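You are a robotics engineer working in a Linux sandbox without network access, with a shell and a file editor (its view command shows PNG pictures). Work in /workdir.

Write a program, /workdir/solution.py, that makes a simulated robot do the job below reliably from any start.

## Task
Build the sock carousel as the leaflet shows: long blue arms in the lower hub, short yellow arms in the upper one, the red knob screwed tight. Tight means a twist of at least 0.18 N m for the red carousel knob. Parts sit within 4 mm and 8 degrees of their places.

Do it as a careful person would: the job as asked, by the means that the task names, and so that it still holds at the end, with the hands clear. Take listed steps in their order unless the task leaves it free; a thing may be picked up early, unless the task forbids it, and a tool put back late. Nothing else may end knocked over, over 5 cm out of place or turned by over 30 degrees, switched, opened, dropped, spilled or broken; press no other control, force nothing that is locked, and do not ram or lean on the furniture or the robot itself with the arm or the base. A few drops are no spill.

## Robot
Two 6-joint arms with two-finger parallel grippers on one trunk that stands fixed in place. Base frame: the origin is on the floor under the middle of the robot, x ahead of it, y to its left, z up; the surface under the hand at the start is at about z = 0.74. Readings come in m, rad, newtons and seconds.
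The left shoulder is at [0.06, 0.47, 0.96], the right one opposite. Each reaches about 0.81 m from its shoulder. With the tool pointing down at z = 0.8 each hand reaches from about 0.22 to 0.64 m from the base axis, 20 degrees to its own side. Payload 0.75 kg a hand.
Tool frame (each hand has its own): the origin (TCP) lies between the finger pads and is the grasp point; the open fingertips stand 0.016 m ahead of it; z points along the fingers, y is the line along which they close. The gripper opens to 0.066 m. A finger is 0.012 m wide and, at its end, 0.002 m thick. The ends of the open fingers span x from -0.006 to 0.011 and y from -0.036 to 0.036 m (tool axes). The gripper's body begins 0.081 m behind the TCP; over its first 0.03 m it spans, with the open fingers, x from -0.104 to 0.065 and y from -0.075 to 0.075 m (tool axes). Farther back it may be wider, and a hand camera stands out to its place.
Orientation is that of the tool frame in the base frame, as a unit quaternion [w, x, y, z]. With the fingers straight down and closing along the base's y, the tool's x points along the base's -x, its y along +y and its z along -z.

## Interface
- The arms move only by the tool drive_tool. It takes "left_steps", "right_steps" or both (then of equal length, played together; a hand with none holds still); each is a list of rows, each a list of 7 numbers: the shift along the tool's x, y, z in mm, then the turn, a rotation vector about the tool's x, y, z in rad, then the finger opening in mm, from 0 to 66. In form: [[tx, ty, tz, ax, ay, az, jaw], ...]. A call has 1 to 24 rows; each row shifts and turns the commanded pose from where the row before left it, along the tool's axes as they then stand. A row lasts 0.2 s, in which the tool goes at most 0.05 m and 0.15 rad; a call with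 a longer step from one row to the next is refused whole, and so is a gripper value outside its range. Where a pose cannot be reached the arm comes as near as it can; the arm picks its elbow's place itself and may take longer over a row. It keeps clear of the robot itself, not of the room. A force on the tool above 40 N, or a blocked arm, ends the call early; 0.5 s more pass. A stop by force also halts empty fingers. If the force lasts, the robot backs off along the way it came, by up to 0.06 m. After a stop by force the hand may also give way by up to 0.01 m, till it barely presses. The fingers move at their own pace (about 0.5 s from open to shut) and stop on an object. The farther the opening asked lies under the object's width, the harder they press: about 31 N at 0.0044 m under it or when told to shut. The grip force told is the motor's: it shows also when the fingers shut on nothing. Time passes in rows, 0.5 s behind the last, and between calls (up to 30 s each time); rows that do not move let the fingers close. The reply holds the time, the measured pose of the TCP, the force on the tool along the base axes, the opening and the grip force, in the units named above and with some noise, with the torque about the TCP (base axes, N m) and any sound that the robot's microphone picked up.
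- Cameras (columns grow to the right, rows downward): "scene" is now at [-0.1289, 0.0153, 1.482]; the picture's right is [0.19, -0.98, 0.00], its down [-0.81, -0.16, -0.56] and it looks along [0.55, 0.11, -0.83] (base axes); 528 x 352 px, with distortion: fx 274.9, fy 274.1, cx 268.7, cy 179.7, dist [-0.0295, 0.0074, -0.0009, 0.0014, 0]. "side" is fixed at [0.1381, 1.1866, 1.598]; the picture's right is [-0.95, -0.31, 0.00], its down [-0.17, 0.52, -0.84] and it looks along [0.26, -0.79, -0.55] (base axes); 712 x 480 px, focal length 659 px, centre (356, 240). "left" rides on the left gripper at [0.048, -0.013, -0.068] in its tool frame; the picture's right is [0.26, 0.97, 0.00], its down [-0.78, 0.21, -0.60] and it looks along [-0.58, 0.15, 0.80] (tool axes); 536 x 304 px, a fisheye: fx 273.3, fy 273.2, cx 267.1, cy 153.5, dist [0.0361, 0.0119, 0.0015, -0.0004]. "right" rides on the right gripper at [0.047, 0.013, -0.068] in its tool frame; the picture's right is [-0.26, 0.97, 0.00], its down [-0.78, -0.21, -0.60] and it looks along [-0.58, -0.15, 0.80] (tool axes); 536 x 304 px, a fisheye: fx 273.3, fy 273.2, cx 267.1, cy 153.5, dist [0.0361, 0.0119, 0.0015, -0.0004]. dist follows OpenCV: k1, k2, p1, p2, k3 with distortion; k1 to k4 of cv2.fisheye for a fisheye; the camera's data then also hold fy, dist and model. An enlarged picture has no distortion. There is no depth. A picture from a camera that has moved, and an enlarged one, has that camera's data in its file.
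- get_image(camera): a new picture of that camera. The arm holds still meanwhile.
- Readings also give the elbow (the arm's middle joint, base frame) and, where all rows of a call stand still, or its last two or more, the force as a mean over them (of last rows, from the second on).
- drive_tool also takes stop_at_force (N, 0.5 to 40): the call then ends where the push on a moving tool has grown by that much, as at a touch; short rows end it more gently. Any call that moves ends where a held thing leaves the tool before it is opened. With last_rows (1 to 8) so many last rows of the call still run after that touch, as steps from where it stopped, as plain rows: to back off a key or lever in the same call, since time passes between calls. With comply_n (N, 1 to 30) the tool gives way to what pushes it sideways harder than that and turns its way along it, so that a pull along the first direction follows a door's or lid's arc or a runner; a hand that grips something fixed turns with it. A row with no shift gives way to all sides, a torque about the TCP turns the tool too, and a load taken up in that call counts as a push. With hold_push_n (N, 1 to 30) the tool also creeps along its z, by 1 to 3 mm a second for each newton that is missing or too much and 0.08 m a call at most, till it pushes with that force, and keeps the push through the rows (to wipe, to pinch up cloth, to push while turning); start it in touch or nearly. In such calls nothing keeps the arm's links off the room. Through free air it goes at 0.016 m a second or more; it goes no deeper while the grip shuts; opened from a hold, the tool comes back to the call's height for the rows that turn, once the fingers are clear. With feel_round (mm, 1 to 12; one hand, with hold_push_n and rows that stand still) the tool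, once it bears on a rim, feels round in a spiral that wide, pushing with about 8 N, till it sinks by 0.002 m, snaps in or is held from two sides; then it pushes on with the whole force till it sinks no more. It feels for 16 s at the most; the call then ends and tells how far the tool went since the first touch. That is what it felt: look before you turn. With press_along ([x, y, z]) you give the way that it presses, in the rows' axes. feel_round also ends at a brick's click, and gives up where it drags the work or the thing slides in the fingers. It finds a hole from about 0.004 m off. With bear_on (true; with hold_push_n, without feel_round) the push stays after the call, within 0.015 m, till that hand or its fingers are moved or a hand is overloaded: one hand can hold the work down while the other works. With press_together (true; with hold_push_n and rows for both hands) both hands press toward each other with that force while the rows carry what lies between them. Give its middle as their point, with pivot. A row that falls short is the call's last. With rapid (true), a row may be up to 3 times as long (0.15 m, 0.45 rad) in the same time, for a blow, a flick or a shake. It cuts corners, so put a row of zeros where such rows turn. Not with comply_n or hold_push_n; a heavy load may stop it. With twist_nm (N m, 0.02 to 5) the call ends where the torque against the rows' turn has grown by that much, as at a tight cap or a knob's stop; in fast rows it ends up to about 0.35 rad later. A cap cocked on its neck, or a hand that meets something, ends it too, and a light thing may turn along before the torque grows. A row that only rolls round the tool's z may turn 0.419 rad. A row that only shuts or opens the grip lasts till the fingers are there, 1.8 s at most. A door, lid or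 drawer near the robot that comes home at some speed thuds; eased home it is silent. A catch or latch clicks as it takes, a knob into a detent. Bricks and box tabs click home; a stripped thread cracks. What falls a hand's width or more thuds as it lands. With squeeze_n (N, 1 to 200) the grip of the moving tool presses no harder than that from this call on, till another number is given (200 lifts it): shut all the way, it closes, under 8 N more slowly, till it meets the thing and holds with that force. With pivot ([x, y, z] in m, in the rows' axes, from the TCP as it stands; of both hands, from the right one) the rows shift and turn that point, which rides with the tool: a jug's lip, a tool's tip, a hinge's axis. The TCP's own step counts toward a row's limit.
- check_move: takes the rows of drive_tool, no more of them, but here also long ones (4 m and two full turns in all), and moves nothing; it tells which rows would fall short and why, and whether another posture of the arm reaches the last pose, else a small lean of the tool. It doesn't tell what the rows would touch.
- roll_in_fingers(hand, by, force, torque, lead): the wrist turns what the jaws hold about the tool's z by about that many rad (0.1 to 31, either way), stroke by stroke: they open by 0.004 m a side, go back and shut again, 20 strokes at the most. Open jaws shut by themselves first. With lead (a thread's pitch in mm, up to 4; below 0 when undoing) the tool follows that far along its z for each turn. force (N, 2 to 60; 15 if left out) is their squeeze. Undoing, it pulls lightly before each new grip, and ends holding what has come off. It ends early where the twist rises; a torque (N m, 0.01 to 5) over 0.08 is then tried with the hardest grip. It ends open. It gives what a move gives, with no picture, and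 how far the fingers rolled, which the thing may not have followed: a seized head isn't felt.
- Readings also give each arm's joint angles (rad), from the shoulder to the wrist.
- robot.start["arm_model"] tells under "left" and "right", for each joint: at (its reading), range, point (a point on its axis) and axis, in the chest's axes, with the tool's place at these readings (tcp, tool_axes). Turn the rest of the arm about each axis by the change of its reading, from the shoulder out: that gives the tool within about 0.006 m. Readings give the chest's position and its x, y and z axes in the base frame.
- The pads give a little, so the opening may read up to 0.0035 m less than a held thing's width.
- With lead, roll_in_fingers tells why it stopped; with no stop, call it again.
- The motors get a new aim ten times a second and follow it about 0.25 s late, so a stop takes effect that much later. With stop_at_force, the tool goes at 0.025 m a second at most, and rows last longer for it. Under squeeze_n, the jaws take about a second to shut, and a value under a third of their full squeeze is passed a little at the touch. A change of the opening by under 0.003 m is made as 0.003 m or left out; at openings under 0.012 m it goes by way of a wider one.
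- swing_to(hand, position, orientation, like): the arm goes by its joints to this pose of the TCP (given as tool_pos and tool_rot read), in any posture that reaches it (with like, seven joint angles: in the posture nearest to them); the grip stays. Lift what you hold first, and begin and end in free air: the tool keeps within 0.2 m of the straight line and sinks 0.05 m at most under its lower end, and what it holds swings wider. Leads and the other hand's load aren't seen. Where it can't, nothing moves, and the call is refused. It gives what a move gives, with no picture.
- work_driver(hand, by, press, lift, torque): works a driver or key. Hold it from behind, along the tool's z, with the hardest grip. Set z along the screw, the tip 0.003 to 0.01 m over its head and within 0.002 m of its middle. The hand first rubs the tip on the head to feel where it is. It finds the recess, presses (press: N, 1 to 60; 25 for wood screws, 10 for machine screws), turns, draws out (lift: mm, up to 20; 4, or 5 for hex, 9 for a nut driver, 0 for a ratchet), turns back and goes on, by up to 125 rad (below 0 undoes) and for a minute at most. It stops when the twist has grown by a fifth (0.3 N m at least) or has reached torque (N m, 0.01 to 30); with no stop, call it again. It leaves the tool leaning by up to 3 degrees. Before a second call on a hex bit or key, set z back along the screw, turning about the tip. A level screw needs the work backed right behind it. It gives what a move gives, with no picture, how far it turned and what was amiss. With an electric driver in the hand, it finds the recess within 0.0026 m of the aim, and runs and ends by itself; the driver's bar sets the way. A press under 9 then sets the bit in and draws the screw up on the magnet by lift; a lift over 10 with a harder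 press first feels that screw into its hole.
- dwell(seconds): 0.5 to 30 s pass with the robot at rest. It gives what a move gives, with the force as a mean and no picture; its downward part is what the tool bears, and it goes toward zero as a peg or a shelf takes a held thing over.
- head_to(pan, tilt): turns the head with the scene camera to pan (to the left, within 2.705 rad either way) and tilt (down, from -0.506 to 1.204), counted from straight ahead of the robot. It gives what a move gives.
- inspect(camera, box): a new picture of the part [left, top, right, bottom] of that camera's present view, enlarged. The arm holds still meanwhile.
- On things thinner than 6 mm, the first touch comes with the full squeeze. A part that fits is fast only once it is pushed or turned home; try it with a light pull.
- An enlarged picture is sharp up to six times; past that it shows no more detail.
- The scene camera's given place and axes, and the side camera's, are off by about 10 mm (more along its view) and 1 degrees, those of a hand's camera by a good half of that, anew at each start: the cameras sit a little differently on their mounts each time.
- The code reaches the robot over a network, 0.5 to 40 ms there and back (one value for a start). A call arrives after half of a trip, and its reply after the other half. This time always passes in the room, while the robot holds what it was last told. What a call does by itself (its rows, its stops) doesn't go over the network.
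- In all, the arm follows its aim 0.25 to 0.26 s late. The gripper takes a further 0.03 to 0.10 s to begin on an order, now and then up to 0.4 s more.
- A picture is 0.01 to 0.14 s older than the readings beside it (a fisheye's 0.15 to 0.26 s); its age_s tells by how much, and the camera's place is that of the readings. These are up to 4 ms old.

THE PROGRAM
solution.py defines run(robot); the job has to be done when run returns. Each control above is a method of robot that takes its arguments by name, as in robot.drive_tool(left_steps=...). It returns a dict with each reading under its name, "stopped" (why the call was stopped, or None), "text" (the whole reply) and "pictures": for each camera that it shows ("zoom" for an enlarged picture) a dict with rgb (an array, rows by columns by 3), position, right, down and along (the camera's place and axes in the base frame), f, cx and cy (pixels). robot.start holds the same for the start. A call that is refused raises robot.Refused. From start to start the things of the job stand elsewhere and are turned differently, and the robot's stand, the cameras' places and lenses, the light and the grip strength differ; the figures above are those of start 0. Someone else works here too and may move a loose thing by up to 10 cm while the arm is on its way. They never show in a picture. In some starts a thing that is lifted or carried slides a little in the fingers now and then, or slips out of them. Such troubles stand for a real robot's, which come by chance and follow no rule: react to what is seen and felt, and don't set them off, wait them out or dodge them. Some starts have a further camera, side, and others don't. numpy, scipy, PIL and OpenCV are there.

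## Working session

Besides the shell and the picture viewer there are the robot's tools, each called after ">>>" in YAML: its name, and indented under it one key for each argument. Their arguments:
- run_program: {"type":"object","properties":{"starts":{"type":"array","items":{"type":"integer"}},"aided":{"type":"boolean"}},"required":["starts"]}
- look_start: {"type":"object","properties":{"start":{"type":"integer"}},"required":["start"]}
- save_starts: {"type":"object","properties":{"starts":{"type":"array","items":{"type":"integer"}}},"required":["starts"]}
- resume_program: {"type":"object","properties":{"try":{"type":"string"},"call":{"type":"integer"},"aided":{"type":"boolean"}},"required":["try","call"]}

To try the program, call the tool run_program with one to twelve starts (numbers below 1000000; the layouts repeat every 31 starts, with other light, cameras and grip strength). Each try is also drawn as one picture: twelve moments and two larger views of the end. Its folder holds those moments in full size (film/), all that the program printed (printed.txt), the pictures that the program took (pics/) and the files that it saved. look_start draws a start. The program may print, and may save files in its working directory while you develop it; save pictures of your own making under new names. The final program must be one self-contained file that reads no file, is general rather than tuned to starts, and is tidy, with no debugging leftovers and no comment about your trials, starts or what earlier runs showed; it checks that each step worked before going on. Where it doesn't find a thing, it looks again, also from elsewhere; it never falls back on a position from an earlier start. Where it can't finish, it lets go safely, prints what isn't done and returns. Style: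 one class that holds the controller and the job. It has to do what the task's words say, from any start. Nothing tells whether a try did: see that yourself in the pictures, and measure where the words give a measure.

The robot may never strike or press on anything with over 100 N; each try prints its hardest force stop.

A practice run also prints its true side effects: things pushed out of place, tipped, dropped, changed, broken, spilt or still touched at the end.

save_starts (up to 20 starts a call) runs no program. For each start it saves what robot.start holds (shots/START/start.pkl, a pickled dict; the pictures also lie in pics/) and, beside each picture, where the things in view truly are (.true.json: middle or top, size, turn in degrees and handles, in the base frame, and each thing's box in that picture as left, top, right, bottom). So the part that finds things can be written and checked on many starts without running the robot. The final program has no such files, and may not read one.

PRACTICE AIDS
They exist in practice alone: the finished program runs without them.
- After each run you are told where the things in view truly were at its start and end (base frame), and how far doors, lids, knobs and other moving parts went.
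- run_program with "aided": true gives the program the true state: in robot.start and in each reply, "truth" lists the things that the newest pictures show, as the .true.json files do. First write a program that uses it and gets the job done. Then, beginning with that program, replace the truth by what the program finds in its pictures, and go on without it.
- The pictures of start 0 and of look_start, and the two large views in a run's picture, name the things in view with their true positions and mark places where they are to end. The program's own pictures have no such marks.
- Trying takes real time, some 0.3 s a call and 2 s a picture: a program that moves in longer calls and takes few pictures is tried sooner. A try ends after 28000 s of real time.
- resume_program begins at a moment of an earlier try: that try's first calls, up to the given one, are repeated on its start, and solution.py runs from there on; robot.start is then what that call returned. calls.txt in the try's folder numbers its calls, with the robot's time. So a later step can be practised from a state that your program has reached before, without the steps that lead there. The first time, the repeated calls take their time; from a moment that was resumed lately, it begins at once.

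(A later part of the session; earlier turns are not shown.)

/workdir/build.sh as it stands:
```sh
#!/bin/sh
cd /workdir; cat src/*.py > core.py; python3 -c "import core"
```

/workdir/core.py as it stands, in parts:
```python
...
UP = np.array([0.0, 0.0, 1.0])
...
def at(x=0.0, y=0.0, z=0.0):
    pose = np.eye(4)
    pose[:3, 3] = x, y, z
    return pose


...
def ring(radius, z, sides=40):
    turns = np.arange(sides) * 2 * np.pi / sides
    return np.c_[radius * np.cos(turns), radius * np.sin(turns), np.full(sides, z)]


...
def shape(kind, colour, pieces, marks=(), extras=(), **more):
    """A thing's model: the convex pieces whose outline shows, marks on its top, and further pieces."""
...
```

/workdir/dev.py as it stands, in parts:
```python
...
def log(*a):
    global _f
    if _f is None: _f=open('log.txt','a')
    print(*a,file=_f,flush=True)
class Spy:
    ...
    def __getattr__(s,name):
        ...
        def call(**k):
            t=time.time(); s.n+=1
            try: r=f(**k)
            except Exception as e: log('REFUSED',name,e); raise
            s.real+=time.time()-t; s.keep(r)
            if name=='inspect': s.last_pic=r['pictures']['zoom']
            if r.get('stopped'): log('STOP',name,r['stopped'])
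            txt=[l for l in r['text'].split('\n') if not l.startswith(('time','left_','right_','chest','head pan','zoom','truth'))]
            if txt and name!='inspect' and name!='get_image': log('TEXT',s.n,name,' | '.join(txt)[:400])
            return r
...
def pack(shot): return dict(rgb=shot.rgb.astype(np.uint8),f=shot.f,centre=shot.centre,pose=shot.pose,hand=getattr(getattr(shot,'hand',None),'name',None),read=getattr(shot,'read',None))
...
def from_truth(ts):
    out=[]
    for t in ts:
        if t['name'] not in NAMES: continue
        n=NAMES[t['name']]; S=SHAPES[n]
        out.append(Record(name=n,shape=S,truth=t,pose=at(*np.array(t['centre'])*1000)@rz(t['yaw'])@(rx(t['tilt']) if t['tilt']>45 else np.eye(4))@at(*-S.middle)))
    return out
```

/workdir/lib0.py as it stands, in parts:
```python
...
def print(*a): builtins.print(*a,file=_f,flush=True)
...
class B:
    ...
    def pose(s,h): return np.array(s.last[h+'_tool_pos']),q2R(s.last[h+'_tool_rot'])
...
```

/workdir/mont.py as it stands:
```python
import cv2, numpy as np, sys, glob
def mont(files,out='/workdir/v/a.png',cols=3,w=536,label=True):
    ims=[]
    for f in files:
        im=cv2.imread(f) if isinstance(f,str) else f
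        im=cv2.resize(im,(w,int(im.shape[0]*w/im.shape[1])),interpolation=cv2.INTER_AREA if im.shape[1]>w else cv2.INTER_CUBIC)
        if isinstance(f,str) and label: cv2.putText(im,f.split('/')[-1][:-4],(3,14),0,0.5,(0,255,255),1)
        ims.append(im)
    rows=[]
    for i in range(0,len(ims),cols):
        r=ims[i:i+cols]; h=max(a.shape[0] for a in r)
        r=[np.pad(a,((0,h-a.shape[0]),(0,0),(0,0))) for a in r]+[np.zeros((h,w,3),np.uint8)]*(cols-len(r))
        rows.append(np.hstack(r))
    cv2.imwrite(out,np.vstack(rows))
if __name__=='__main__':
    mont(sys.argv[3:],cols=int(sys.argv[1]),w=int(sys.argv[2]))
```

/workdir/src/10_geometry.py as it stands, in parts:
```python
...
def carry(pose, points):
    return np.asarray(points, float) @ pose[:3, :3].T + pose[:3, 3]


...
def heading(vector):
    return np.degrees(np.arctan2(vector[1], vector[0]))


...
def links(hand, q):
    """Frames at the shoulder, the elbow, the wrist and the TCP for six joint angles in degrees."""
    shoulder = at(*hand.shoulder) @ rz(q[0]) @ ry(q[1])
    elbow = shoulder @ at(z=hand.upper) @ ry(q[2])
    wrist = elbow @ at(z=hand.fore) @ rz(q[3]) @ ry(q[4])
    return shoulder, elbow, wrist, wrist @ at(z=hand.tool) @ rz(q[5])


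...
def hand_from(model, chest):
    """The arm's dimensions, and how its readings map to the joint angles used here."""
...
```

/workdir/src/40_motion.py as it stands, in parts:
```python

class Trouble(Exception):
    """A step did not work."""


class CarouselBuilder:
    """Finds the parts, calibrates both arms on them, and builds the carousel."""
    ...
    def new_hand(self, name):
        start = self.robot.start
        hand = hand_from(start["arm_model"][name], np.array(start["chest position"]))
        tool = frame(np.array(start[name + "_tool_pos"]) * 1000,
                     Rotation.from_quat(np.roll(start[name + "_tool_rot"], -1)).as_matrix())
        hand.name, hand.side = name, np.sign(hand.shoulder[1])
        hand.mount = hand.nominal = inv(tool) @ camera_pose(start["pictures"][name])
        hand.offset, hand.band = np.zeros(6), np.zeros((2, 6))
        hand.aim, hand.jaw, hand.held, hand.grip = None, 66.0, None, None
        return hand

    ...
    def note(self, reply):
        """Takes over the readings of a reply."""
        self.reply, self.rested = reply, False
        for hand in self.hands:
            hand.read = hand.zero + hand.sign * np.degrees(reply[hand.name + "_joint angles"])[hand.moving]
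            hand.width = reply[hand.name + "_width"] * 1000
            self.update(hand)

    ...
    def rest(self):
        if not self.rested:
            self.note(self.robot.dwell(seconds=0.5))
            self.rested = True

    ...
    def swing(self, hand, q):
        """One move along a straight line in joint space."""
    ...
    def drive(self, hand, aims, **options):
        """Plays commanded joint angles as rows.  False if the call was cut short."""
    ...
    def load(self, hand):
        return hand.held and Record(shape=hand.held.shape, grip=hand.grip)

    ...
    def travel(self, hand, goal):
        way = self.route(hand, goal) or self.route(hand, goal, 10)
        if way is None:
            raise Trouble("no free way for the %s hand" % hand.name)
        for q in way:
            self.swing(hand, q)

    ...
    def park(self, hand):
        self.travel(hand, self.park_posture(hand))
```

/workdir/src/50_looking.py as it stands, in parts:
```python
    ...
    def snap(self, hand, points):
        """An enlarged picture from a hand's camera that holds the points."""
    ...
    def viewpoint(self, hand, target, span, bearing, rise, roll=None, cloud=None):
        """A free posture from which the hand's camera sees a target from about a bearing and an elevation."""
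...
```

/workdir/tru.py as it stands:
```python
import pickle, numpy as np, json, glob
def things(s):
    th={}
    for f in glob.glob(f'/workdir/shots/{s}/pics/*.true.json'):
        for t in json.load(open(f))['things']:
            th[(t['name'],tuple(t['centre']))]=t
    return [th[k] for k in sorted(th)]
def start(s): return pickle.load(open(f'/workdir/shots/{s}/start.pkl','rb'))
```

```bash
cd /workdir; python3 - <<'E'
p='src/40_motion.py'; s=open(p).read()
s=s.replace('''class Trouble(Exception):
    """A step did not work."""


''','').replace('Trouble(','RuntimeError(')
open(p,'w').write(s)
E
./build.sh; cat > solution.py <<'E'
import sys; sys.path.insert(0,'/workdir')
from dev import *
import tru
def run(robot):
    S=int(os.getcwd().split('start')[-1]) if 'start' in os.getcwd() else 0
    r=Spy(robot); b=CarouselBuilder(r); b.things=from_truth(tru.things(S%31)); log(os.getcwd())
    for h in b.hands: b.swing(h,h.q); 
    for h in b.hands: b.park(h)
    b.note(r.head_to(pan=0,tilt=0.85)); b.rest()
    r.get_image(camera='scene'); pics=[]
    for y in(60,130):
        for x in range(60,400,110): pics.append(r.inspect(camera='scene',box=[x,y,x+132,y+88])['pictures']['zoom'])
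    pickle.dump(pics,open('scene.pkl','wb'))
    D=[]; V=[]
    def look(h,name,c,rad,views,pose=None):
        for bearing,rise,span,roll in views:
            q=b.viewpoint(h,c,span,bearing,rise,roll)
            if q is None: log('no view',name); continue
            q0=h.q; t=time.time()
            try: b.travel(h,q)
            except Exception as e: log('fail',e); continue
            s=b.snap(h,np.array(c)+ring(rad,0).tolist()+0); V.append((name,pose,pack(s))); cv2.imwrite(f'v{len(V):03d}_{name.replace(" ","")}.png',s.rgb[...,::-1])
            log(name,q,h.q-q,'%.1f'%(time.time()-t),b.reply['time'])
            if len(V)%2==0:
                for d in(np.array([2,-2,-2,2,2,2.]),np.array([-2,2,2,-2,-2,-2.])):
                    d=d*np.r_[b.random.choice([-1,1]),1,b.random.choice([-1,1]),b.random.choice([-1,1],3)] if d[1]<0 else -last
                    last=d; q0=h.q; b.drive(h,[h.aim+d/2,h.aim+d]); b.rest(); D.append((h.name,h.q,h.aim,h.q-q0))
        pickle.dump((D,V),open('D.pkl','wb'))
    for h in b.hands:
        sh=h.shoulder; done=set()
        for t in sorted(b.things,key=lambda t:t.shape.kind!='hub'):
            c=carry(t.pose,t.shape.middle); home=heading(sh-c)
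            if t.name!='foot' and (c[1]>0)!=(h.side>0): continue
            if t.shape.kind=='hub': look(h,t.name,c,55,[(home,55,130,0),(home,80,130,-90),(home,70,130,-160),(home+60,45,130,0),(home-60,45,130,0),(home,80,130,90),(home,70,130,160),(home,30,150,0)],t.pose)
            elif t.name=='foot':
                look(h,t.name,c-(0,0,100),110,[(home,55,230,None),(home-40*h.side,35,250,None)],t.pose)
                look(h,'tip',c+(0,0,100),40,[(home,30,120,None),(home+40,10,120,None)],t.pose)
            elif t.shape.kind=='arm':
                y=heading(t.pose[:,0]); look(h,t.name,c,85,[(y+90,50,160,None),(y-90,50,160,None)]+([(home,35,170,None)] if S==0 else []),t.pose)
            else: look(h,t.name,c,55,[(home,60,130,None),(home+50,35,130,None),(home-50,25,130,None)],t.pose)
        if S==0 and h is b.left: look(h,'knob',np.array([378,185,755.]),45,[(120,70,120,None),(180,35,120,None),(100,20,120,None)],at(378,185,740))
        c=np.array([500,350 if h is b.left else -240,750.]); home=heading(sh-c)
        look(h,'board',c,170,[(home,70,280,None),(home+50,50,280,None),(home-50,50,280,None)])
        b.park(h)
    log('done',r.n,r.real,time.time()-r.t0,time.process_time())
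E
```

```text
(no output)
```

>>> run_program:
  starts: [0,2,5]

```text
start 0: the program ran to its end; ended at 447 s after 426 calls; force stops 0; side effects: none; picture: runs/008_start0/film.png
truly, at the start (base frame, m): carousel foot middle [0.397, 0.048, 0.859], turned -35.0 degrees; blue hub middle [0.399, 0.443, 0.76], turned 121.0 degrees; long blue peg arm middle [0.647, 0.501, 0.756], turned -29.0 degrees; long blue peg arm middle [0.345, 0.332, 0.756], turned -66.0 degrees; long blue peg arm middle [0.57, 0.362, 0.768], turned -3.0 degrees; long blue peg arm middle [0.568, 0.322, 0.768], turned -3.0 degrees; long blue peg arm middle [0.515, 0.244, 0.763], turned -54.0 degrees; yellow hub middle [0.413, -0.231, 0.76], turned 77.0 degrees; short yellow peg arm middle [0.532, -0.087, 0.748], turned 16.0 degrees; short yellow peg arm middle [0.551, -0.195, 0.768], turned 0.0 degrees; short yellow peg arm middle [0.551, -0.235, 0.768], turned 0.0 degrees; short yellow peg arm middle [0.551, -0.275, 0.768], turned 0.0 degrees; short yellow peg arm middle [0.569, -0.386, 0.749], turned 149.0 degrees; white carousel post middle [0.49, 0.423, 0.785], turned 88.0 degrees; white flanged spool middle [0.432, -0.112, 0.776], turned -34.0 degrees; teal hub cover middle [0.435, -0.324, 0.761], turned -90.0 degrees
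truly, at the end (base frame, m): carousel foot middle [0.397, 0.048, 0.859], turned -35.0 degrees; blue hub middle [0.399, 0.443, 0.76], turned 121.0 degrees; long blue peg arm middle [0.647, 0.501, 0.756], turned -29.0 degrees; long blue peg arm middle [0.345, 0.332, 0.756], turned -66.0 degrees; long blue peg arm middle [0.57, 0.362, 0.768], turned -3.0 degrees; long blue peg arm middle [0.568, 0.322, 0.768], turned -3.0 degrees; long blue peg arm middle [0.515, 0.244, 0.763], turned -54.0 degrees; yellow hub middle [0.413, -0.231, 0.76], turned 77.0 degrees; short yellow peg arm middle [0.532, -0.087, 0.748], turned 16.0 degrees; short yellow peg arm middle [0.551, -0.195, 0.768], turned 0.0 degrees; short yellow peg arm middle [0.551, -0.235, 0.768], turned 0.0 degrees; short yellow peg arm middle [0.551, -0.275, 0.768], turned 0.0 degrees; short yellow peg arm middle [0.569, -0.386, 0.749], turned 149.0 degrees; white carousel post middle [0.49, 0.423, 0.785], turned 88.0 degrees; white flanged spool middle [0.432, -0.112, 0.776], turned -34.0 degrees; teal hub cover middle [0.435, -0.324, 0.761], turned -90.0 degrees
[ WARN:0@19.732] global loadsave.cpp:1063 imwrite_ Unsupported depth image for selected encoder is fallbacked to CV_8U.

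start 2: the program ran to its end; ended at 348 s after 341 calls; force stops 0; side effects: none; picture: runs/008_start2/film.png
truly, at the start (base frame, m): carousel foot middle [0.487, -0.034, 0.859], turned 88.0 degrees; blue hub middle [0.361, 0.418, 0.757], turned 67.0 degrees; long blue peg arm middle [0.554, 0.457, 0.759], turned 170.0 degrees; long blue peg arm middle [0.568, 0.365, 0.768], turned 0.0 degrees; long blue peg arm middle [0.568, 0.325, 0.768], turned 0.0 degrees; long blue peg arm middle [0.568, 0.285, 0.768], turned 0.0 degrees; long blue peg arm middle [0.572, 0.205, 0.763], turned -139.0 degrees; yellow hub middle [0.445, -0.292, 0.76], turned -87.0 degrees; short yellow peg arm middle [0.556, -0.206, 0.768], turned 3.0 degrees; short yellow peg arm middle [0.559, -0.246, 0.768], turned 3.0 degrees; short yellow peg arm middle [0.561, -0.286, 0.768], turned 3.0 degrees; short yellow peg arm middle [0.563, -0.326, 0.768], turned 3.0 degrees; short yellow peg arm middle [0.565, -0.366, 0.768], turned 3.0 degrees; white carousel post middle [0.336, 0.315, 0.777], turned 128.0 degrees; white flanged spool middle [0.352, -0.161, 0.768], turned -35.0 degrees; teal hub cover middle [0.446, -0.365, 0.761], turned 86.0 degrees
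truly, at the end (base frame, m): carousel foot middle [0.487, -0.034, 0.859], turned 88.0 degrees; blue hub middle [0.361, 0.418, 0.757], turned 67.0 degrees; long blue peg arm middle [0.554, 0.457, 0.759], turned 170.0 degrees; long blue peg arm middle [0.568, 0.365, 0.768], turned 0.0 degrees; long blue peg arm middle [0.568, 0.325, 0.768], turned 0.0 degrees; long blue peg arm middle [0.568, 0.285, 0.768], turned 0.0 degrees; long blue peg arm middle [0.572, 0.205, 0.763], turned -139.0 degrees; yellow hub middle [0.445, -0.292, 0.76], turned -87.0 degrees; short yellow peg arm middle [0.556, -0.206, 0.768], turned 3.0 degrees; short yellow peg arm middle [0.559, -0.246, 0.768], turned 3.0 degrees; short yellow peg arm middle [0.561, -0.286, 0.768], turned 3.0 degrees; short yellow peg arm middle [0.563, -0.326, 0.768], turned 3.0 degrees; short yellow peg arm middle [0.565, -0.366, 0.768], turned 3.0 degrees; white carousel post middle [0.336, 0.315, 0.777], turned 128.0 degrees; white flanged spool middle [0.369, -0.082, 0.768], turned -34.0 degrees; teal hub cover middle [0.446, -0.365, 0.761], turned 86.0 degrees
[ WARN:0@19.667] global loadsave.cpp:1063 imwrite_ Unsupported depth image for selected encoder is fallbacked to CV_8U.

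start 5: the program ran to its end; ended at 359 s after 343 calls; force stops 0; side effects: none; picture: runs/008_start5/film.png
truly, at the start (base frame, m): carousel foot middle [0.575, 0.078, 0.859], turned -21.0 degrees; blue hub middle [0.399, 0.357, 0.758], turned -98.0 degrees; long blue peg arm middle [0.624, 0.485, 0.765], turned -172.0 degrees; long blue peg arm middle [0.384, 0.475, 0.756], turned -128.0 degrees; long blue peg arm middle [0.598, 0.385, 0.768], turned 8.0 degrees; long blue peg arm middle [0.59, 0.269, 0.763], turned -83.0 degrees; long blue peg arm middle [0.464, 0.246, 0.764], turned -3.0 degrees; yellow hub middle [0.485, -0.235, 0.76], turned -90.0 degrees; short yellow peg arm middle [0.391, -0.227, 0.756], turned -39.0 degrees; short yellow peg arm middle [0.601, -0.195, 0.768], turned 0.0 degrees; short yellow peg arm middle [0.601, -0.235, 0.768], turned 0.0 degrees; short yellow peg arm middle [0.601, -0.275, 0.768], turned 0.0 degrees; short yellow peg arm middle [0.601, -0.315, 0.768], turned 0.0 degrees; white carousel post middle [0.474, 0.517, 0.777], turned -12.0 degrees; white flanged spool middle [0.403, -0.126, 0.768], turned 119.0 degrees; teal hub cover middle [0.494, -0.349, 0.761], turned 35.0 degrees
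truly, at the end (base frame, m): carousel foot middle [0.575, 0.078, 0.859], turned -21.0 degrees; blue hub middle [0.399, 0.357, 0.758], turned -98.0 degrees; long blue peg arm middle [0.624, 0.485, 0.765], turned -172.0 degrees; long blue peg arm middle [0.384, 0.475, 0.756], turned -128.0 degrees; long blue peg arm middle [0.598, 0.385, 0.768], turned 8.0 degrees; long blue peg arm middle [0.59, 0.269, 0.763], turned -83.0 degrees; long blue peg arm middle [0.464, 0.246, 0.764], turned -3.0 degrees; yellow hub middle [0.485, -0.235, 0.76], turned -90.0 degrees; short yellow peg arm middle [0.391, -0.227, 0.756], turned -39.0 degrees; short yellow peg arm middle [0.601, -0.195, 0.768], turned 0.0 degrees; short yellow peg arm middle [0.601, -0.235, 0.768], turned 0.0 degrees; short yellow peg arm middle [0.601, -0.275, 0.768], turned 0.0 degrees; short yellow peg arm middle [0.601, -0.315, 0.768], turned 0.0 degrees; white carousel post middle [0.474, 0.517, 0.777], turned -12.0 degrees; white flanged spool middle [0.403, -0.126, 0.768], turned 119.0 degrees; teal hub cover middle [0.494, -0.349, 0.761], turned 35.0 degrees
[ WARN:0@20.244] global loadsave.cpp:1063 imwrite_ Unsupported depth image for selected encoder is fallbacked to CV_8U.
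```

```bash
cd /workdir/runs/008_start0; grep -c . log.txt; grep -v "^blue arm\|^yellow arm" log.txt | cut -c1-200 | head -60; tail -1 ../008_start2/log.txt; python3 ../../mont.py 8 230 $(ls v0*.png | head -40)
```

```text
146
/workdir/runs/008_start0
blue hub [-27.27  16.16 131.28  58.32  38.15   0.39] [-0.02 -0.43 -0.09 -0.19  0.2   0.47] 4.4 11.1
blue hub [ -3.51   9.23 135.8  -43.07   6.35 -94.7 ] [-0.   -0.31  0.02 -0.21  0.09 -0.07] 7.3 15.8
TEXT 23 drive_tool left joints allow a turn about the tool's z of: [4.887, -1.571]
TEXT 25 drive_tool left joints allow a turn about the tool's z of: [4.712, -1.571]
blue hub [   0.41   10.8   148.29   22.96  -24.5  -156.15] [-0.03 -0.51 -0.09  0.16  0.56  0.01] 4.8 23.1
blue hub [-33.75  40.77  98.14  36.99  77.69   2.1 ] [-0.07 -0.17 -0.24  0.06  0.19  0.36] 7.2 27.9
TEXT 34 drive_tool left joints allow a turn about the tool's z of: [2.967, -3.142]
TEXT 36 drive_tool left joints allow a turn about the tool's z of: [2.967, -2.967]
blue hub [ 34.41  40.83 110.92 -56.55  73.08   3.3 ] [-0.05 -0.34 -0.13  0.09  0.1  -0.04] 6.7 36.4
blue hub [-15.01  13.44 127.09  42.01  27.71  91.66] [-0.02 -0.34  0.14  0.25  0.04 -0.04] 6.5 41.1
TEXT 46 drive_tool left joints allow a turn about the tool's z of: [1.396, -4.712]
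TEXT 48 drive_tool left joints allow a turn about the tool's z of: [1.396, -4.538]
blue hub [  4.16  10.33 146.17  27.55 -20.41 154.86] [-0.16 -0.72 -0.09 -0.99  0.49  0.99] 4.4 48.2
blue hub [ -6.5   13.95 134.61  14.25  11.97   3.66] [ 0.19 -0.45 -0.22 -0.93  0.19  1.1 ] 5.4 52.1
TEXT 56 drive_tool left joints allow a turn about the tool's z of: [2.967, -3.142]
TEXT 58 drive_tool left joints allow a turn about the tool's z of: [2.967, -3.142]
foot [-65.03  31.13  93.84  41.82  48.01  31.66] [-0.07 -0.09 -0.13  0.1   0.08  0.2 ] 6.4 60.2
foot [-31.08  29.98  97.59 -34.23  41.58 103.03] [-0.05 -0.26  0.02  0.34  0.37  0.1 ] 5.6 64.4
TEXT 68 drive_tool left joints allow a turn about the tool's z of: [1.222, -4.712]
TEXT 70 drive_tool left joints allow a turn about the tool's z of: [1.222, -4.887]
tip [-47.36  23.24  83.71 -14.01  41.73  15.73] [-0.04 -0.23  0.21  0.06  0.23  0.43] 6.6 72.8
tip [-66.54  24.01  94.5   65.31  39.4  -95.04] [ 0.   -0.02  0.12 -0.08  0.15  0.11] 7.7 77.9
TEXT 81 drive_tool left joints allow a turn about the tool's z of: [4.538, -1.396]
TEXT 83 drive_tool left joints allow a turn about the tool's z of: [4.712, -1.396]
TEXT 92 drive_tool left joints allow a turn about the tool's z of: [4.363, -1.745]
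TEXT 94 drive_tool left joints allow a turn about the tool's z of: [4.363, -1.745]
TEXT 102 drive_tool left joints allow a turn about the tool's z of: [0.873, -5.236]
TEXT 104 drive_tool left joints allow a turn about the tool's z of: [0.698, -5.236]
TEXT 114 drive_tool left joints allow a turn about the tool's z of: [2.967, -3.142]
TEXT 116 drive_tool left joints allow a turn about the tool's z of: [2.967, -3.142]
TEXT 126 drive_tool left joints allow a turn about the tool's z of: [0.175, -5.76]
TEXT 128 drive_tool left joints allow a turn about the tool's z of: [0.349, -5.76]
TEXT 137 drive_tool left joints allow a turn about the tool's z of: [1.571, -4.363]
TEXT 139 drive_tool left joints allow a turn about the tool's z of: [1.571, -4.363]
TEXT 148 drive_tool left joints allow a turn about the tool's z of: [2.618, -3.316]
TEXT 150 drive_tool left joints allow a turn about the tool's z of: [2.793, -3.316]
TEXT 160 drive_tool left joints allow a turn about the tool's z of: [3.491, -2.443]
TEXT 162 drive_tool left joints allow a turn about the tool's z of: [3.491, -2.443]
post [-7.38 27.87 95.7   2.83 54.6  16.66] [-0.02  0.13  0.02  0.01  0.14  0.36] 4.3 172.6
TEXT 171 drive_tool left joints allow a turn about the tool's z of: [2.618, -3.316]
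TEXT 173 drive_tool left joints allow a turn about the tool's z of: [2.793, -3.316]
post [-34.34  44.86  87.95  44.64  76.07 -33.65] [ 0.01 -0.25 -0.14 -0.32  0.09  0.41] 5.1 180.1
post [ 26.95  52.25  87.21 -53.46  82.57  68.91] [ 0.02 -0.13 -0.32  0.27  0.01  0.01] 6.8 184.9
TEXT 183 drive_tool left joints allow a turn about the tool's z of: [1.745, -4.189]
TEXT 185 drive_tool left joints allow a turn about the tool's z of: [1.745, -4.189]
knob [-34.81  46.5   81.86 -14.37  62.5   15.89] [ 0.02  0.12 -0.58  0.43  0.55 -0.13] 5.9 193.1
knob [-49.53  36.84 100.94  22.01  36.2  -47.56] [ 0.12 -0.3  -0.01 -0.21  0.26  0.57] 5.6 196.7
TEXT 195 drive_tool left joints allow a turn about the tool's z of: [3.84, -2.094]
TEXT 197 drive_tool left joints allow a turn about the tool's z of: [3.84, -2.094]
knob [-21.47  33.08 111.05 -53.18  38.31 105.75] [ 0.02 -0.15 -0.04  0.22  0.27  0.3 ] 6.7 205.5
board [-21.17  26.88  82.48  11.    77.93  29.06] [ 0.08  0.03 -0.    0.14  0.23 -0.01] 5.4 208.8
TEXT 206 drive_tool left joints allow a turn about the tool's z of: [2.443, -3.491]
TEXT 208 drive_tool left joints allow a turn about the tool's z of: [2.443, -3.491]
board [-47.54  40.53  79.45  36.33  89.43  -2.79] [ 0.03 -0.22 -0.12 -0.2   0.02  0.33] 3.4 215.2
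board [ 11.95  35.9   80.61 -26.09  83.58  53.01] [ 0.01  0.29  0.09  0.11  0.2  -0.06] 4.7 218.4
TEXT 216 drive_tool left joints allow a turn about the tool's z of: [2.094, -3.84]
TEXT 218 drive_tool left joints allow a turn about the tool's z of: [2.094, -3.84]
yellow hub [ 35.65  26.59 104.84  -3.93  41.64 -14.91] [-0.06 -0.19 -0.15  0.12  0.31 -0.04] 4.4 227.1
yellow hub [ 43.82  24.87 111.66 -43.93  29.99 -91.73] [ 0.08  0.04 -0.15 -0.1   0.28  0.28] 4.2 230.1
done 341 459.1499619483948 472.3959665298462 14.815318519
```

View /workdir/v/a.png

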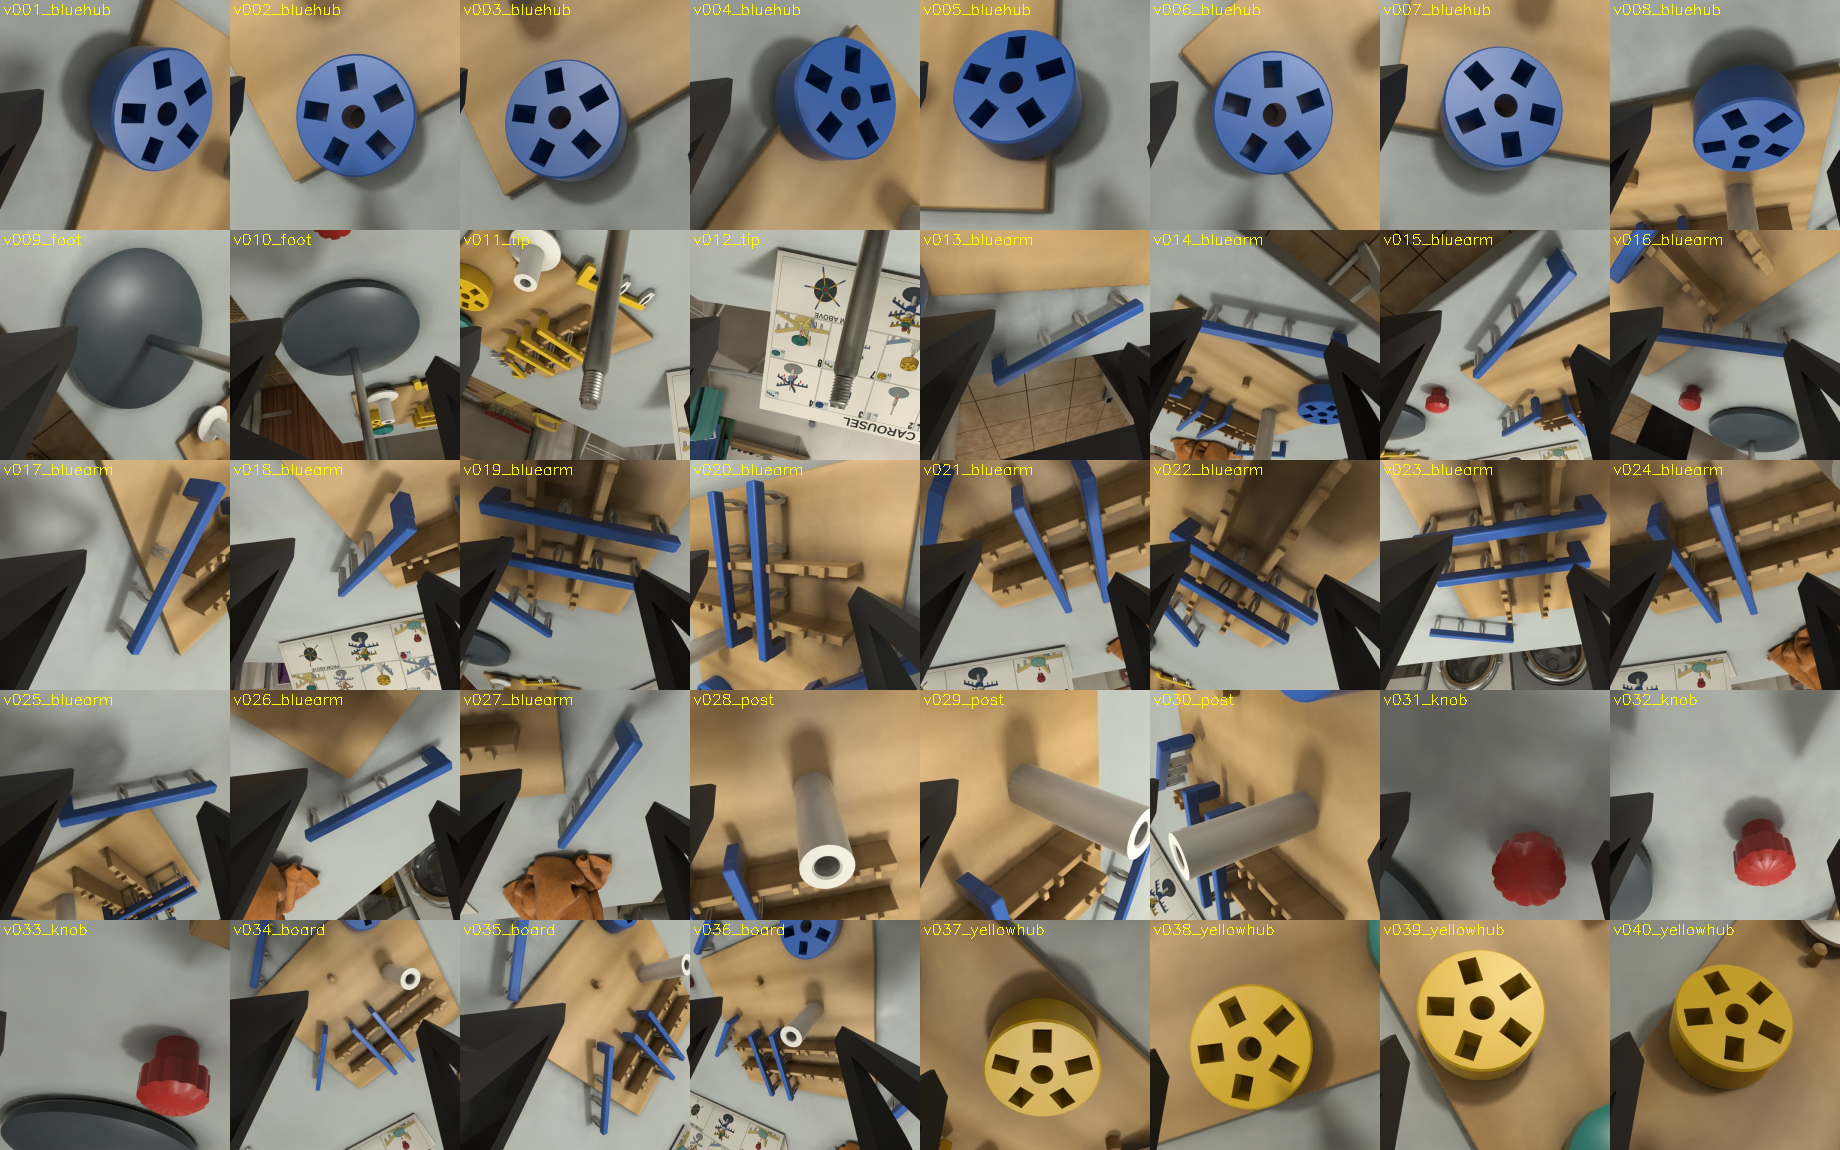

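```bash
cd /workdir; sed -i "s/if not l.startswith(('time','left_','right_','chest','head pan','zoom','truth'))/if not l.startswith(('time','left_','right_','chest','head pan','zoom','truth')) and 'joints allow' not in l/" dev.py; python3 - <<'E'
from dev import *
import tru
def feats(h,q):
    sh,el,wr,to=links(h,q); out=[]
    axes=[UP,sh[:3,1],el[:3,1],el[:3,2],wr[:3,1],wr[:3,2]]; piv=[sh,sh,el,wr,wr,wr]
    pts=[carry(sh,[0,0,150]),carry(el,[0,0,150]),wr[:3,3],to[:3,3],carry(to,[-100,0,0])]
    return np.array([[np.cross(p-pv[:3,3],-UP)@a/1000 for p in pts] for a,pv in zip(axes,piv)])
for j,use in((0,[]),(1,[0,2,3]),(2,[1,3]),(3,[3,4]),(4,[3,4]),(5,[4])):
  for S in(0,2,5):
    D,V=pickle.load(open(f'runs/008_start{S}/D.pkl','rb')); s=tru.start(S)
    for n in('left','right'):
        h=hand_from(s['arm_model'][n],np.array(s['chest position'])); d=[x for x in D if x[0]==n and abs(x[3][j])>0.2]
        F=np.array([feats(h,x[1])[j][use] for x in d]).reshape(len(d),-1); e=np.array([x[2][j]-x[1][j] for x in d]); w=np.sign([x[3][j] for x in d])
        A=np.c_[np.ones(len(d)),F]; c=np.linalg.lstsq(np.c_[A,w],e,rcond=None)[0]; g=F@c[1:-1]
        B=np.c_[A,w,w*np.abs(g)]; c=np.linalg.lstsq(B,e,rcond=None)[0]
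        print(j,S,n,len(d),c,'rms %.3f'%np.std(B@c-e))
E
```

```text
0 0 left 36 [0.02 0.14 0.  ] rms 0.155
0 0 right 36 [-0.01  0.14  0.  ] rms 0.119
0 2 left 28 [-0.01  0.14  0.  ] rms 0.110
0 2 right 30 [-0.02  0.13  0.  ] rms 0.131
0 5 left 28 [0.03 0.08 0.  ] rms 0.146
0 5 right 30 [-0.03  0.09  0.  ] rms 0.127
1 0 left 14 [ 0.36 -1.9  -2.28 -1.51  0.43  0.25] rms 0.127
1 0 right 12 [ 0.65 -6.59  0.01 -2.93  0.38  0.22] rms 0.092
1 2 left 12 [-0.49 -7.15  1.36 -2.13  0.06  0.83] rms 0.063
1 2 right 15 [ 0.2  -8.41  0.54 -2.05  0.66  0.15] rms 0.071
1 5 left 14 [ 0.22  3.15 -1.92 -2.13  0.09  0.45] rms 0.169
1 5 right 12 [ 0.75  6.72 -1.51 -4.94  1.47 -0.68] rms 0.483
2 0 left 36 [-0.13  0.28 -0.89  0.31 -0.24] rms 0.205
2 0 right 36 [ 0.18 -2.76 -0.67  0.29  0.38] rms 0.249
2 2 left 28 [ 0.01 -1.28 -0.64  0.31  0.44] rms 0.174
2 2 right 30 [-0.03 -0.15 -1.13  0.28  0.06] rms 0.139
2 5 left 28 [-0.11 -2.81  0.52  0.55 -0.94] rms 0.298
2 5 right 30 [ 0.26  0.24 -1.59  0.28  0.02] rms 0.349
3 0 left 35 [ 0.08  2.78 -3.97  0.08  0.12] rms 0.342
3 0 right 35 [ 0.03 -2.26 -0.53  0.27 -0.27] rms 0.226
3 2 left 28 [-0.01  1.92 -1.96 -0.14  1.59] rms 0.843
3 2 right 30 [ 0.44 -4.18  4.74 -0.02 -0.01] rms 0.701
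3 5 left 28 [-0.13 -1.19 -1.12  0.19 -0.27] rms 0.290
3 5 right 29 [ 0.16 -2.48  0.25 -0.21  1.78] rms 0.368
4 0 left 36 [ 0.11  0.61 -0.99  0.21  0.63] rms 0.178
4 0 right 36 [ 0.07  0.07 -1.02  0.15 -0.05] rms 0.191
4 2 left 28 [ 0.06  0.28 -0.78  0.23  0.09] rms 0.166
4 2 right 30 [ 0.1   0.75 -0.67  0.29 -3.45] rms 0.135
4 5 left 28 [ 0.02 -0.78 -0.95  0.13 -0.01] rms 0.179
4 5 right 30 [ 0.04  0.21 -0.82  0.26  0.62] rms 0.206
5 0 left 36 [ 0.05  2.   -0.1   1.51] rms 0.481
5 0 right 36 [-0.06 -2.95  0.12 -0.27] rms 0.414
5 2 left 28 [ -0.05  -0.26  -0.11 -11.55] rms 0.831
5 2 right 30 [-0.2  -5.89  0.06 -0.26] rms 0.769
5 5 left 28 [ 0.12 -1.99  0.    1.72] rms 0.379
5 5 right 29 [-0.15 -1.55 -0.26  3.47] rms 0.374
```

```bash
cd /workdir; python3 - <<'E'
from dev import *
D,V=pickle.load(open(f'runs/008_start2/D.pkl','rb'))
for x in D[:28]: print(x[1].round(0),x[2]-x[1],x[3].round(1))
E
sed -n 8,22p runs/008_start2/calls.txt | cut -c1-330
```

```text
[ -6.   3. 141. -54.   4. -83.] [ 0.14 -1.4  -0.58 -1.93 -0.32  1.85] [ 1.9 -0.5 -1.3  7.4 -2.  -7.4]
[ -8.   4. 143. -62.   5. -76.] [-0.26 -0.32  0.21  3.57  0.07 -3.65] [-1.6  0.9  1.2 -7.5  1.6  7.5]
[-49.  30. 120.  46.  63.   2.] [-0.38 -1.78  0.3   0.09 -0.28 -0.17] [-1.7 -0.4  1.2 -2.  -1.4  2.5]
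[-47.  30. 119.  48.  65.   0.] [ 0.13  0.05 -0.5   0.26  0.34 -0.16] [ 1.5  0.2 -1.2  1.8  1.4 -2. ]
[-20.   6. 133.  48.  28.  89.] [ 0.04 -1.7  -0.78 -0.43  0.67  0.43] [ 1.5 -1.7 -1.3  2.5  1.5  1.6]
[-22.   7. 134.  46.  27.  86.] [-0.07 -0.33  0.13 -0.94 -0.01  1.  ] [-1.9  0.6  1.1 -1.5 -1.3 -2.6]
[-10.   9. 140.  21.  11.  -0.] [ 0.1  -1.59 -0.69  0.29  0.49 -0.24] [ 1.9 -0.5 -1.8  1.2  1.3  2.9]
[-12.   9. 141.  21.  10.  -3.] [-0.06  0.23  0.1  -1.19 -0.31  0.8 ] [-1.8  0.2  1.2 -0.5 -1.2 -3. ]
[-36.  48.  64. -25.  50.  87.] [-0.2  -2.11 -1.21  0.26 -0.01 -0.47] [-1.6 -0.1 -0.9  1.2 -2.  -1.5]
[-34.  49.  64. -26.  52.  88.] [ 0.31 -0.63  0.5  -0.71 -0.08  0.55] [ 1.5  0.5  0.3 -1.   2.1  1. ]
[-59.  45.  59.  50.  45. -74.] [ 0.11 -2.3  -1.02  0.01  0.3   0.21] [ 2.   0.  -0.7 -1.2  1.3  1.3]
[-61.  45.  60.  52.  44. -76.] [-0.12 -0.3   0.01  0.29 -0.38  0.1 ] [-1.8  0.   1.   1.7 -1.3 -1.9]
[  19.   44.   88.  -51.   50. -140.] [-0.   -2.14  0.15 -0.07  0.26 -0.63] [ 2.1  0.   1.8 -2.1  1.7 -1.9]
[  17.   44.   87.  -50.   48. -138.] [-0.22 -0.14 -0.93  0.1  -0.02 -0.41] [-1.8  0.  -0.9  1.8 -1.7  1.8]
[ -26.   68.   31.    8.   88. -100.] [ 0.21 -2.41 -0.1  -0.22 -0.14 -0.1 ] [ 1.7  0.   1.3 -1.7 -1.4 -1.6]
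[-27.  68.  30.  10.  89. -99.] [-0.12 -0.41 -0.9   0.06  0.37  0.13] [-1.7  0.  -1.2  1.7  1.5  1.8]
[-26.  63.  42.   8.  82. -98.] [-0.12 -2.3   0.28 -0.21 -0.37  0.06] [-2.   0.   0.9 -1.7 -1.3 -1.7]
[-24.  63.  41.  10.  84. -96.] [ 0.22 -0.47 -0.68  0.13  0.32  0.22] [ 1.7  0.2 -1.   1.7  1.3  1.8]
[ -20.   52.   59.   18.   64. -113.] [-0.15 -2.27 -0.42  0.44 -0.08 -0.34] [ 1.9 -0.1 -2.2  1.9 -1.6  2.2]
[ -22.   52.   61.   16.   65. -115.] [-0.14 -0.5  -0.02  0.04  0.26  0.01] [-2.   0.2  1.6 -1.6  1.7 -2.3]
[-23.  48.  70.  -6.  53.  48.] [ 0.19 -2.92  0.29 -0.17 -0.1   0.16] [ 1.9 -1.9  1.8 -2.   1.8  2.1]
[-25.  48.  69.  -4.  51.  46.] [-0.09 -0.92 -0.85  0.11 -0.26 -0.01] [-1.7  0.  -0.9  1.7 -1.8 -1.8]
[-58.  28. 112.  36.  70. -29.] [ 0.23 -1.81  0.24  0.37  0.31  0.02] [ 1.6 -0.2  1.2  1.8  1.5  1.9]
[-60.  28. 110.  34.  68. -31.] [-0.16  0.08 -0.68 -0.09 -0.2  -0.38] [-1.6  0.1 -1.1 -1.5 -1.5 -1.6]
[-28.  20.  92.  31.  66.  51.] [ 0.06 -2.13 -0.63  0.31 -0.32 -0.02] [ 1.9 -2.  -2.   1.8 -1.6  2. ]
[-30.  20.  93.  29.  67.  49.] [ 0.07 -0.13  0.05 -0.2   0.36 -0.13] [-2.   0.   1.3 -1.5  1.3 -1.9]
[  4.  24.  90. -14.  68.  82.] [-0.29 -2.08 -0.89  0.11  0.4  -0.02] [-1.7 -2.3 -1.   1.6  1.2  2.2]
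[  5.  24.  91. -15.  67.  81.] [ 0.22 -0.08 -0.21 -0.4   0.01 -0.25] [ 1.5  0.   1.3 -1.5 -1.6 -1.8]
8 7.6 s inspect
9 7.6 s inspect
10 7.6 s inspect
11 7.7 s inspect
12 7.7 s inspect
13 7.7 s inspect
14 7.7 s inspect
15 7.7 s inspect
16 9.4 s swing_to
17 10.4 s dwell
18 10.5 s inspect
19 12.3 s swing_to
20 14.1 s swing_to
21 15.1 s dwell
22 15.1 s inspect
```

```bash
cd /workdir; cat > solution.py <<'E'
import sys; sys.path.insert(0,'/workdir')
from dev import *
import tru
def run(robot):
    r=Spy(robot); b=CarouselBuilder(r); h=b.left
    for k in b.hands: b.swing(k,k.q)
    b.park(b.right)
    np.set_printoptions(precision=3)
    def band(tag):
        for w in(1,-1):
            a=h.aim; d=w*np.array([1,1.6,1.2,1,1,1.])*(1 if w>0 else 2); b.drive(h,[a+d*k/8 for k in range(1,9)]); b.rest(); 
            if w>0: hi=h.aim-h.q
            else: lo=h.aim-h.q
        log(tag,'centre',(hi+lo)/2,'half',(hi-lo)/2)
        a=h.aim; b.drive(h,[a-d/2*k/4 for k in range(1,5)])
    for q in([-20,20,80,18,64,-113.],[-40,10,100,-30,40,30.]):
        q=np.array(q); b.swing(h,q); b.rest(); log('swing',h.aim-h.q); b.drive(h,[h.aim]); b.rest(); log('zero',h.aim-h.q); band('a'); band('a')
        a=h.aim; d=np.array([15,-10,-10,20,20,40.]); b.drive(h,[a+d*k/5 for k in(1,2,3,4,5,4,3,2,1,0)]); band('loop'); b.swing(h,q); band('again')
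        a=h.aim
        for k in list(range(1,9))+list(range(7,-3,-1)):
            b.drive(h,[a+np.array([.06,.25,.15,.1,.1,.1])*k]); log(k,h.aim-a,h.q-a)
E
```

```text
(no output)
```

>>> run_program:
  starts: [2]

```text
start 2: the program ran to its end; ended at 110 s after 91 calls; force stops 0; side effects: none; picture: runs/009_start2/film.png
truly, at the start (base frame, m): carousel foot middle [0.487, -0.034, 0.859], turned 88.0 degrees; blue hub middle [0.361, 0.418, 0.757], turned 67.0 degrees; long blue peg arm middle [0.554, 0.457, 0.759], turned 170.0 degrees; long blue peg arm middle [0.568, 0.365, 0.768], turned 0.0 degrees; long blue peg arm middle [0.568, 0.325, 0.768], turned 0.0 degrees; long blue peg arm middle [0.568, 0.285, 0.768], turned 0.0 degrees; long blue peg arm middle [0.572, 0.205, 0.763], turned -139.0 degrees; yellow hub middle [0.445, -0.292, 0.76], turned -87.0 degrees; short yellow peg arm middle [0.556, -0.206, 0.768], turned 3.0 degrees; short yellow peg arm middle [0.559, -0.246, 0.768], turned 3.0 degrees; short yellow peg arm middle [0.561, -0.286, 0.768], turned 3.0 degrees; short yellow peg arm middle [0.563, -0.326, 0.768], turned 3.0 degrees; short yellow peg arm middle [0.565, -0.366, 0.768], turned 3.0 degrees; white carousel post middle [0.336, 0.315, 0.777], turned 128.0 degrees; white flanged spool middle [0.352, -0.161, 0.768], turned -35.0 degrees; teal hub cover middle [0.446, -0.365, 0.761], turned 86.0 degrees
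truly, at the end (base frame, m): carousel foot middle [0.487, -0.034, 0.859], turned 88.0 degrees; blue hub middle [0.361, 0.418, 0.757], turned 67.0 degrees; long blue peg arm middle [0.554, 0.457, 0.759], turned 170.0 degrees; long blue peg arm middle [0.568, 0.365, 0.768], turned 0.0 degrees; long blue peg arm middle [0.568, 0.325, 0.768], turned 0.0 degrees; long blue peg arm middle [0.568, 0.285, 0.768], turned 0.0 degrees; long blue peg arm middle [0.572, 0.205, 0.763], turned -139.0 degrees; yellow hub middle [0.445, -0.292, 0.76], turned -87.0 degrees; short yellow peg arm middle [0.556, -0.206, 0.768], turned 3.0 degrees; short yellow peg arm middle [0.559, -0.246, 0.768], turned 3.0 degrees; short yellow peg arm middle [0.561, -0.286, 0.768], turned 3.0 degrees; short yellow peg arm middle [0.563, -0.326, 0.768], turned 3.0 degrees; short yellow peg arm middle [0.565, -0.366, 0.768], turned 3.0 degrees; white carousel post middle [0.336, 0.315, 0.777], turned 128.0 degrees; white flanged spool middle [0.352, -0.161, 0.768], turned -35.0 degrees; teal hub cover middle [0.446, -0.365, 0.761], turned 86.0 degrees
```

```bash
cd /workdir; cat runs/009_start2/log.txt
```

```text
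swing [ 0.047 -2.328  0.056  0.281 -0.252 -0.257]
zero [ 0.047 -2.214 -0.002  0.281 -0.252 -0.257]
a centre [-0.096 -1.526 -0.403  0.109 -0.023 -0.228] half [0.055 0.912 0.054 0.141 0.484 0.055]
a centre [ 0.075 -1.125 -0.489 -0.005  0.12   0.001] half [0.112 1.199 0.14  0.141 0.456 0.169]
loop centre [ 0.104 -1.125 -0.174  0.052 -0.081  0.001] half [0.141 1.084 0.341 0.083 0.37  0.055]
again centre [-0.116 -1.129 -0.614  0.078  0.087 -0.174] half [0.141 1.084 0.255 0.141 0.341 0.055]
1 [0.06 0.25 0.15 0.1  0.1  0.1 ] [ 0.059  0.614  0.012 -0.307 -0.058  0.145]
2 [0.12 0.5  0.3  0.2  0.2  0.2 ] [ 0.059  0.614  0.241 -0.25   0.057  0.145]
3 [0.18 0.75 0.45 0.3  0.3  0.3 ] [0.059 0.728 0.642 0.094 0.057 0.145]
4 [0.24 1.   0.6  0.4  0.4  0.4 ] [0.174 1.015 0.757 0.151 0.057 0.26 ]
5 [0.3  1.25 0.75 0.5  0.5  0.5 ] [0.231 1.301 0.929 0.266 0.228 0.546]
6 [0.36 1.5  0.9  0.6  0.6  0.6 ] [0.346 1.531 1.044 0.495 0.228 0.661]
7 [0.42 1.75 1.05 0.7  0.7  0.7 ] [0.346 1.932 1.215 0.495 0.458 0.718]
8 [0.48 2.   1.2  0.8  0.8  0.8 ] [0.346 1.932 1.445 0.667 0.458 0.718]
7 [0.42 1.75 1.05 0.7  0.7  0.7 ] [0.346 1.932 1.445 0.667 0.572 0.661]
6 [0.36 1.5  0.9  0.6  0.6  0.6 ] [0.346 1.932 1.445 0.495 0.572 0.661]
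5 [0.3  1.25 0.75 0.5  0.5  0.5 ] [0.346 1.932 1.445 0.495 0.458 0.546]
4 [0.24 1.   0.6  0.4  0.4  0.4 ] [0.231 1.932 1.445 0.495 0.343 0.432]
3 [0.18 0.75 0.45 0.3  0.3  0.3 ] [ 0.231  1.932  1.044 -0.021  0.343  0.432]
2 [0.12 0.5  0.3  0.2  0.2  0.2 ] [0.174 1.932 0.929 0.151 0.343 0.03 ]
1 [0.06 0.25 0.15 0.1  0.1  0.1 ] [ 0.059  1.932  0.814 -0.021  0.343 -0.141]
0 [0. 0. 0. 0. 0. 0.] [ 0.059  1.932  0.642 -0.021  0.228  0.03 ]
-1 [-0.06 -0.25 -0.15 -0.1  -0.1  -0.1 ] [ 0.059  1.932  0.413 -0.135  0.057 -0.027]
-2 [-0.12 -0.5  -0.3  -0.2  -0.2  -0.2 ] [-0.056  1.817  0.241 -0.135  0.057 -0.027]
swing [-0.162 -1.901 -0.055 -0.22  -0.245 -0.039]
zero [-0.162 -1.843 -0.112 -0.22  -0.245 -0.039]
a centre [-0.076 -1.07  -0.456 -0.134  0.041 -0.01 ] half [-0.003  0.827  0.455  0.284  0.141 -0.346]
a centre [-0.048 -1.012 -0.37   0.067  0.098 -0.383] half [ 0.198  0.998  0.369 -0.089  0.198  0.198]
loop centre [-0.048 -1.127 -0.485  0.124 -0.074 -0.354] half [ 0.198  0.884  0.541 -0.146  0.026  0.284]
again centre [ 0.014 -1.217 -0.128 -0.166 -0.318 -0.105] half [ 0.055  1.027  0.312  0.141  0.312 -0.146]
1 [0.06 0.25 0.15 0.1  0.1  0.1 ] [-0.043  0.644  0.213 -0.006 -0.083  0.048]
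2 [0.12 0.5  0.3  0.2  0.2  0.2 ] [ 0.014  0.644  0.443 -0.006 -0.083  0.162]
3 [0.18 0.75 0.45 0.3  0.3  0.3 ] [ 0.014  0.644  0.615  0.51  -0.083  0.048]
4 [0.24 1.   0.6  0.4  0.4  0.4 ] [0.014 1.045 0.729 0.51  0.147 0.048]
5 [0.3  1.25 0.75 0.5  0.5  0.5 ] [0.129 1.217 0.844 0.911 0.204 0.048]
6 [0.36 1.5  0.9  0.6  0.6  0.6 ] [0.129 1.332 1.245 0.739 0.204 0.277]
7 [0.42 1.75 1.05 0.7  0.7  0.7 ] [0.129 1.618 1.302 1.198 0.147 0.162]
8 [0.48 2.   1.2  0.8  0.8  0.8 ] [0.415 1.905 1.417 0.51  0.433 1.365]
7 [0.42 1.75 1.05 0.7  0.7  0.7 ] [0.415 1.905 1.531 1.14  0.548 0.162]
6 [0.36 1.5  0.9  0.6  0.6  0.6 ] [0.415 2.019 1.531 1.14  0.605 0.162]
5 [0.3  1.25 0.75 0.5  0.5  0.5 ] [0.244 2.019 1.417 1.14  0.548 0.162]
4 [0.24 1.   0.6  0.4  0.4  0.4 ] [0.244 2.019 1.417 0.51  0.433 0.678]
3 [0.18 0.75 0.45 0.3  0.3  0.3 ] [0.244 2.019 1.13  0.625 0.433 0.162]
2 [0.12 0.5  0.3  0.2  0.2  0.2 ] [0.244 1.905 1.13  0.625 0.433 0.162]
1 [0.06 0.25 0.15 0.1  0.1  0.1 ] [0.129 1.905 0.901 0.338 0.433 0.334]
0 [0. 0. 0. 0. 0. 0.] [ 0.129  1.905  0.844  0.224  0.318 -0.067]
-1 [-0.06 -0.25 -0.15 -0.1  -0.1  -0.1 ] [ 0.129  1.905  0.5    0.338  0.204 -0.124]
-2 [-0.12 -0.5  -0.3  -0.2  -0.2  -0.2 ] [ 0.129  1.733  0.443 -0.006 -0.083  0.048]
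```

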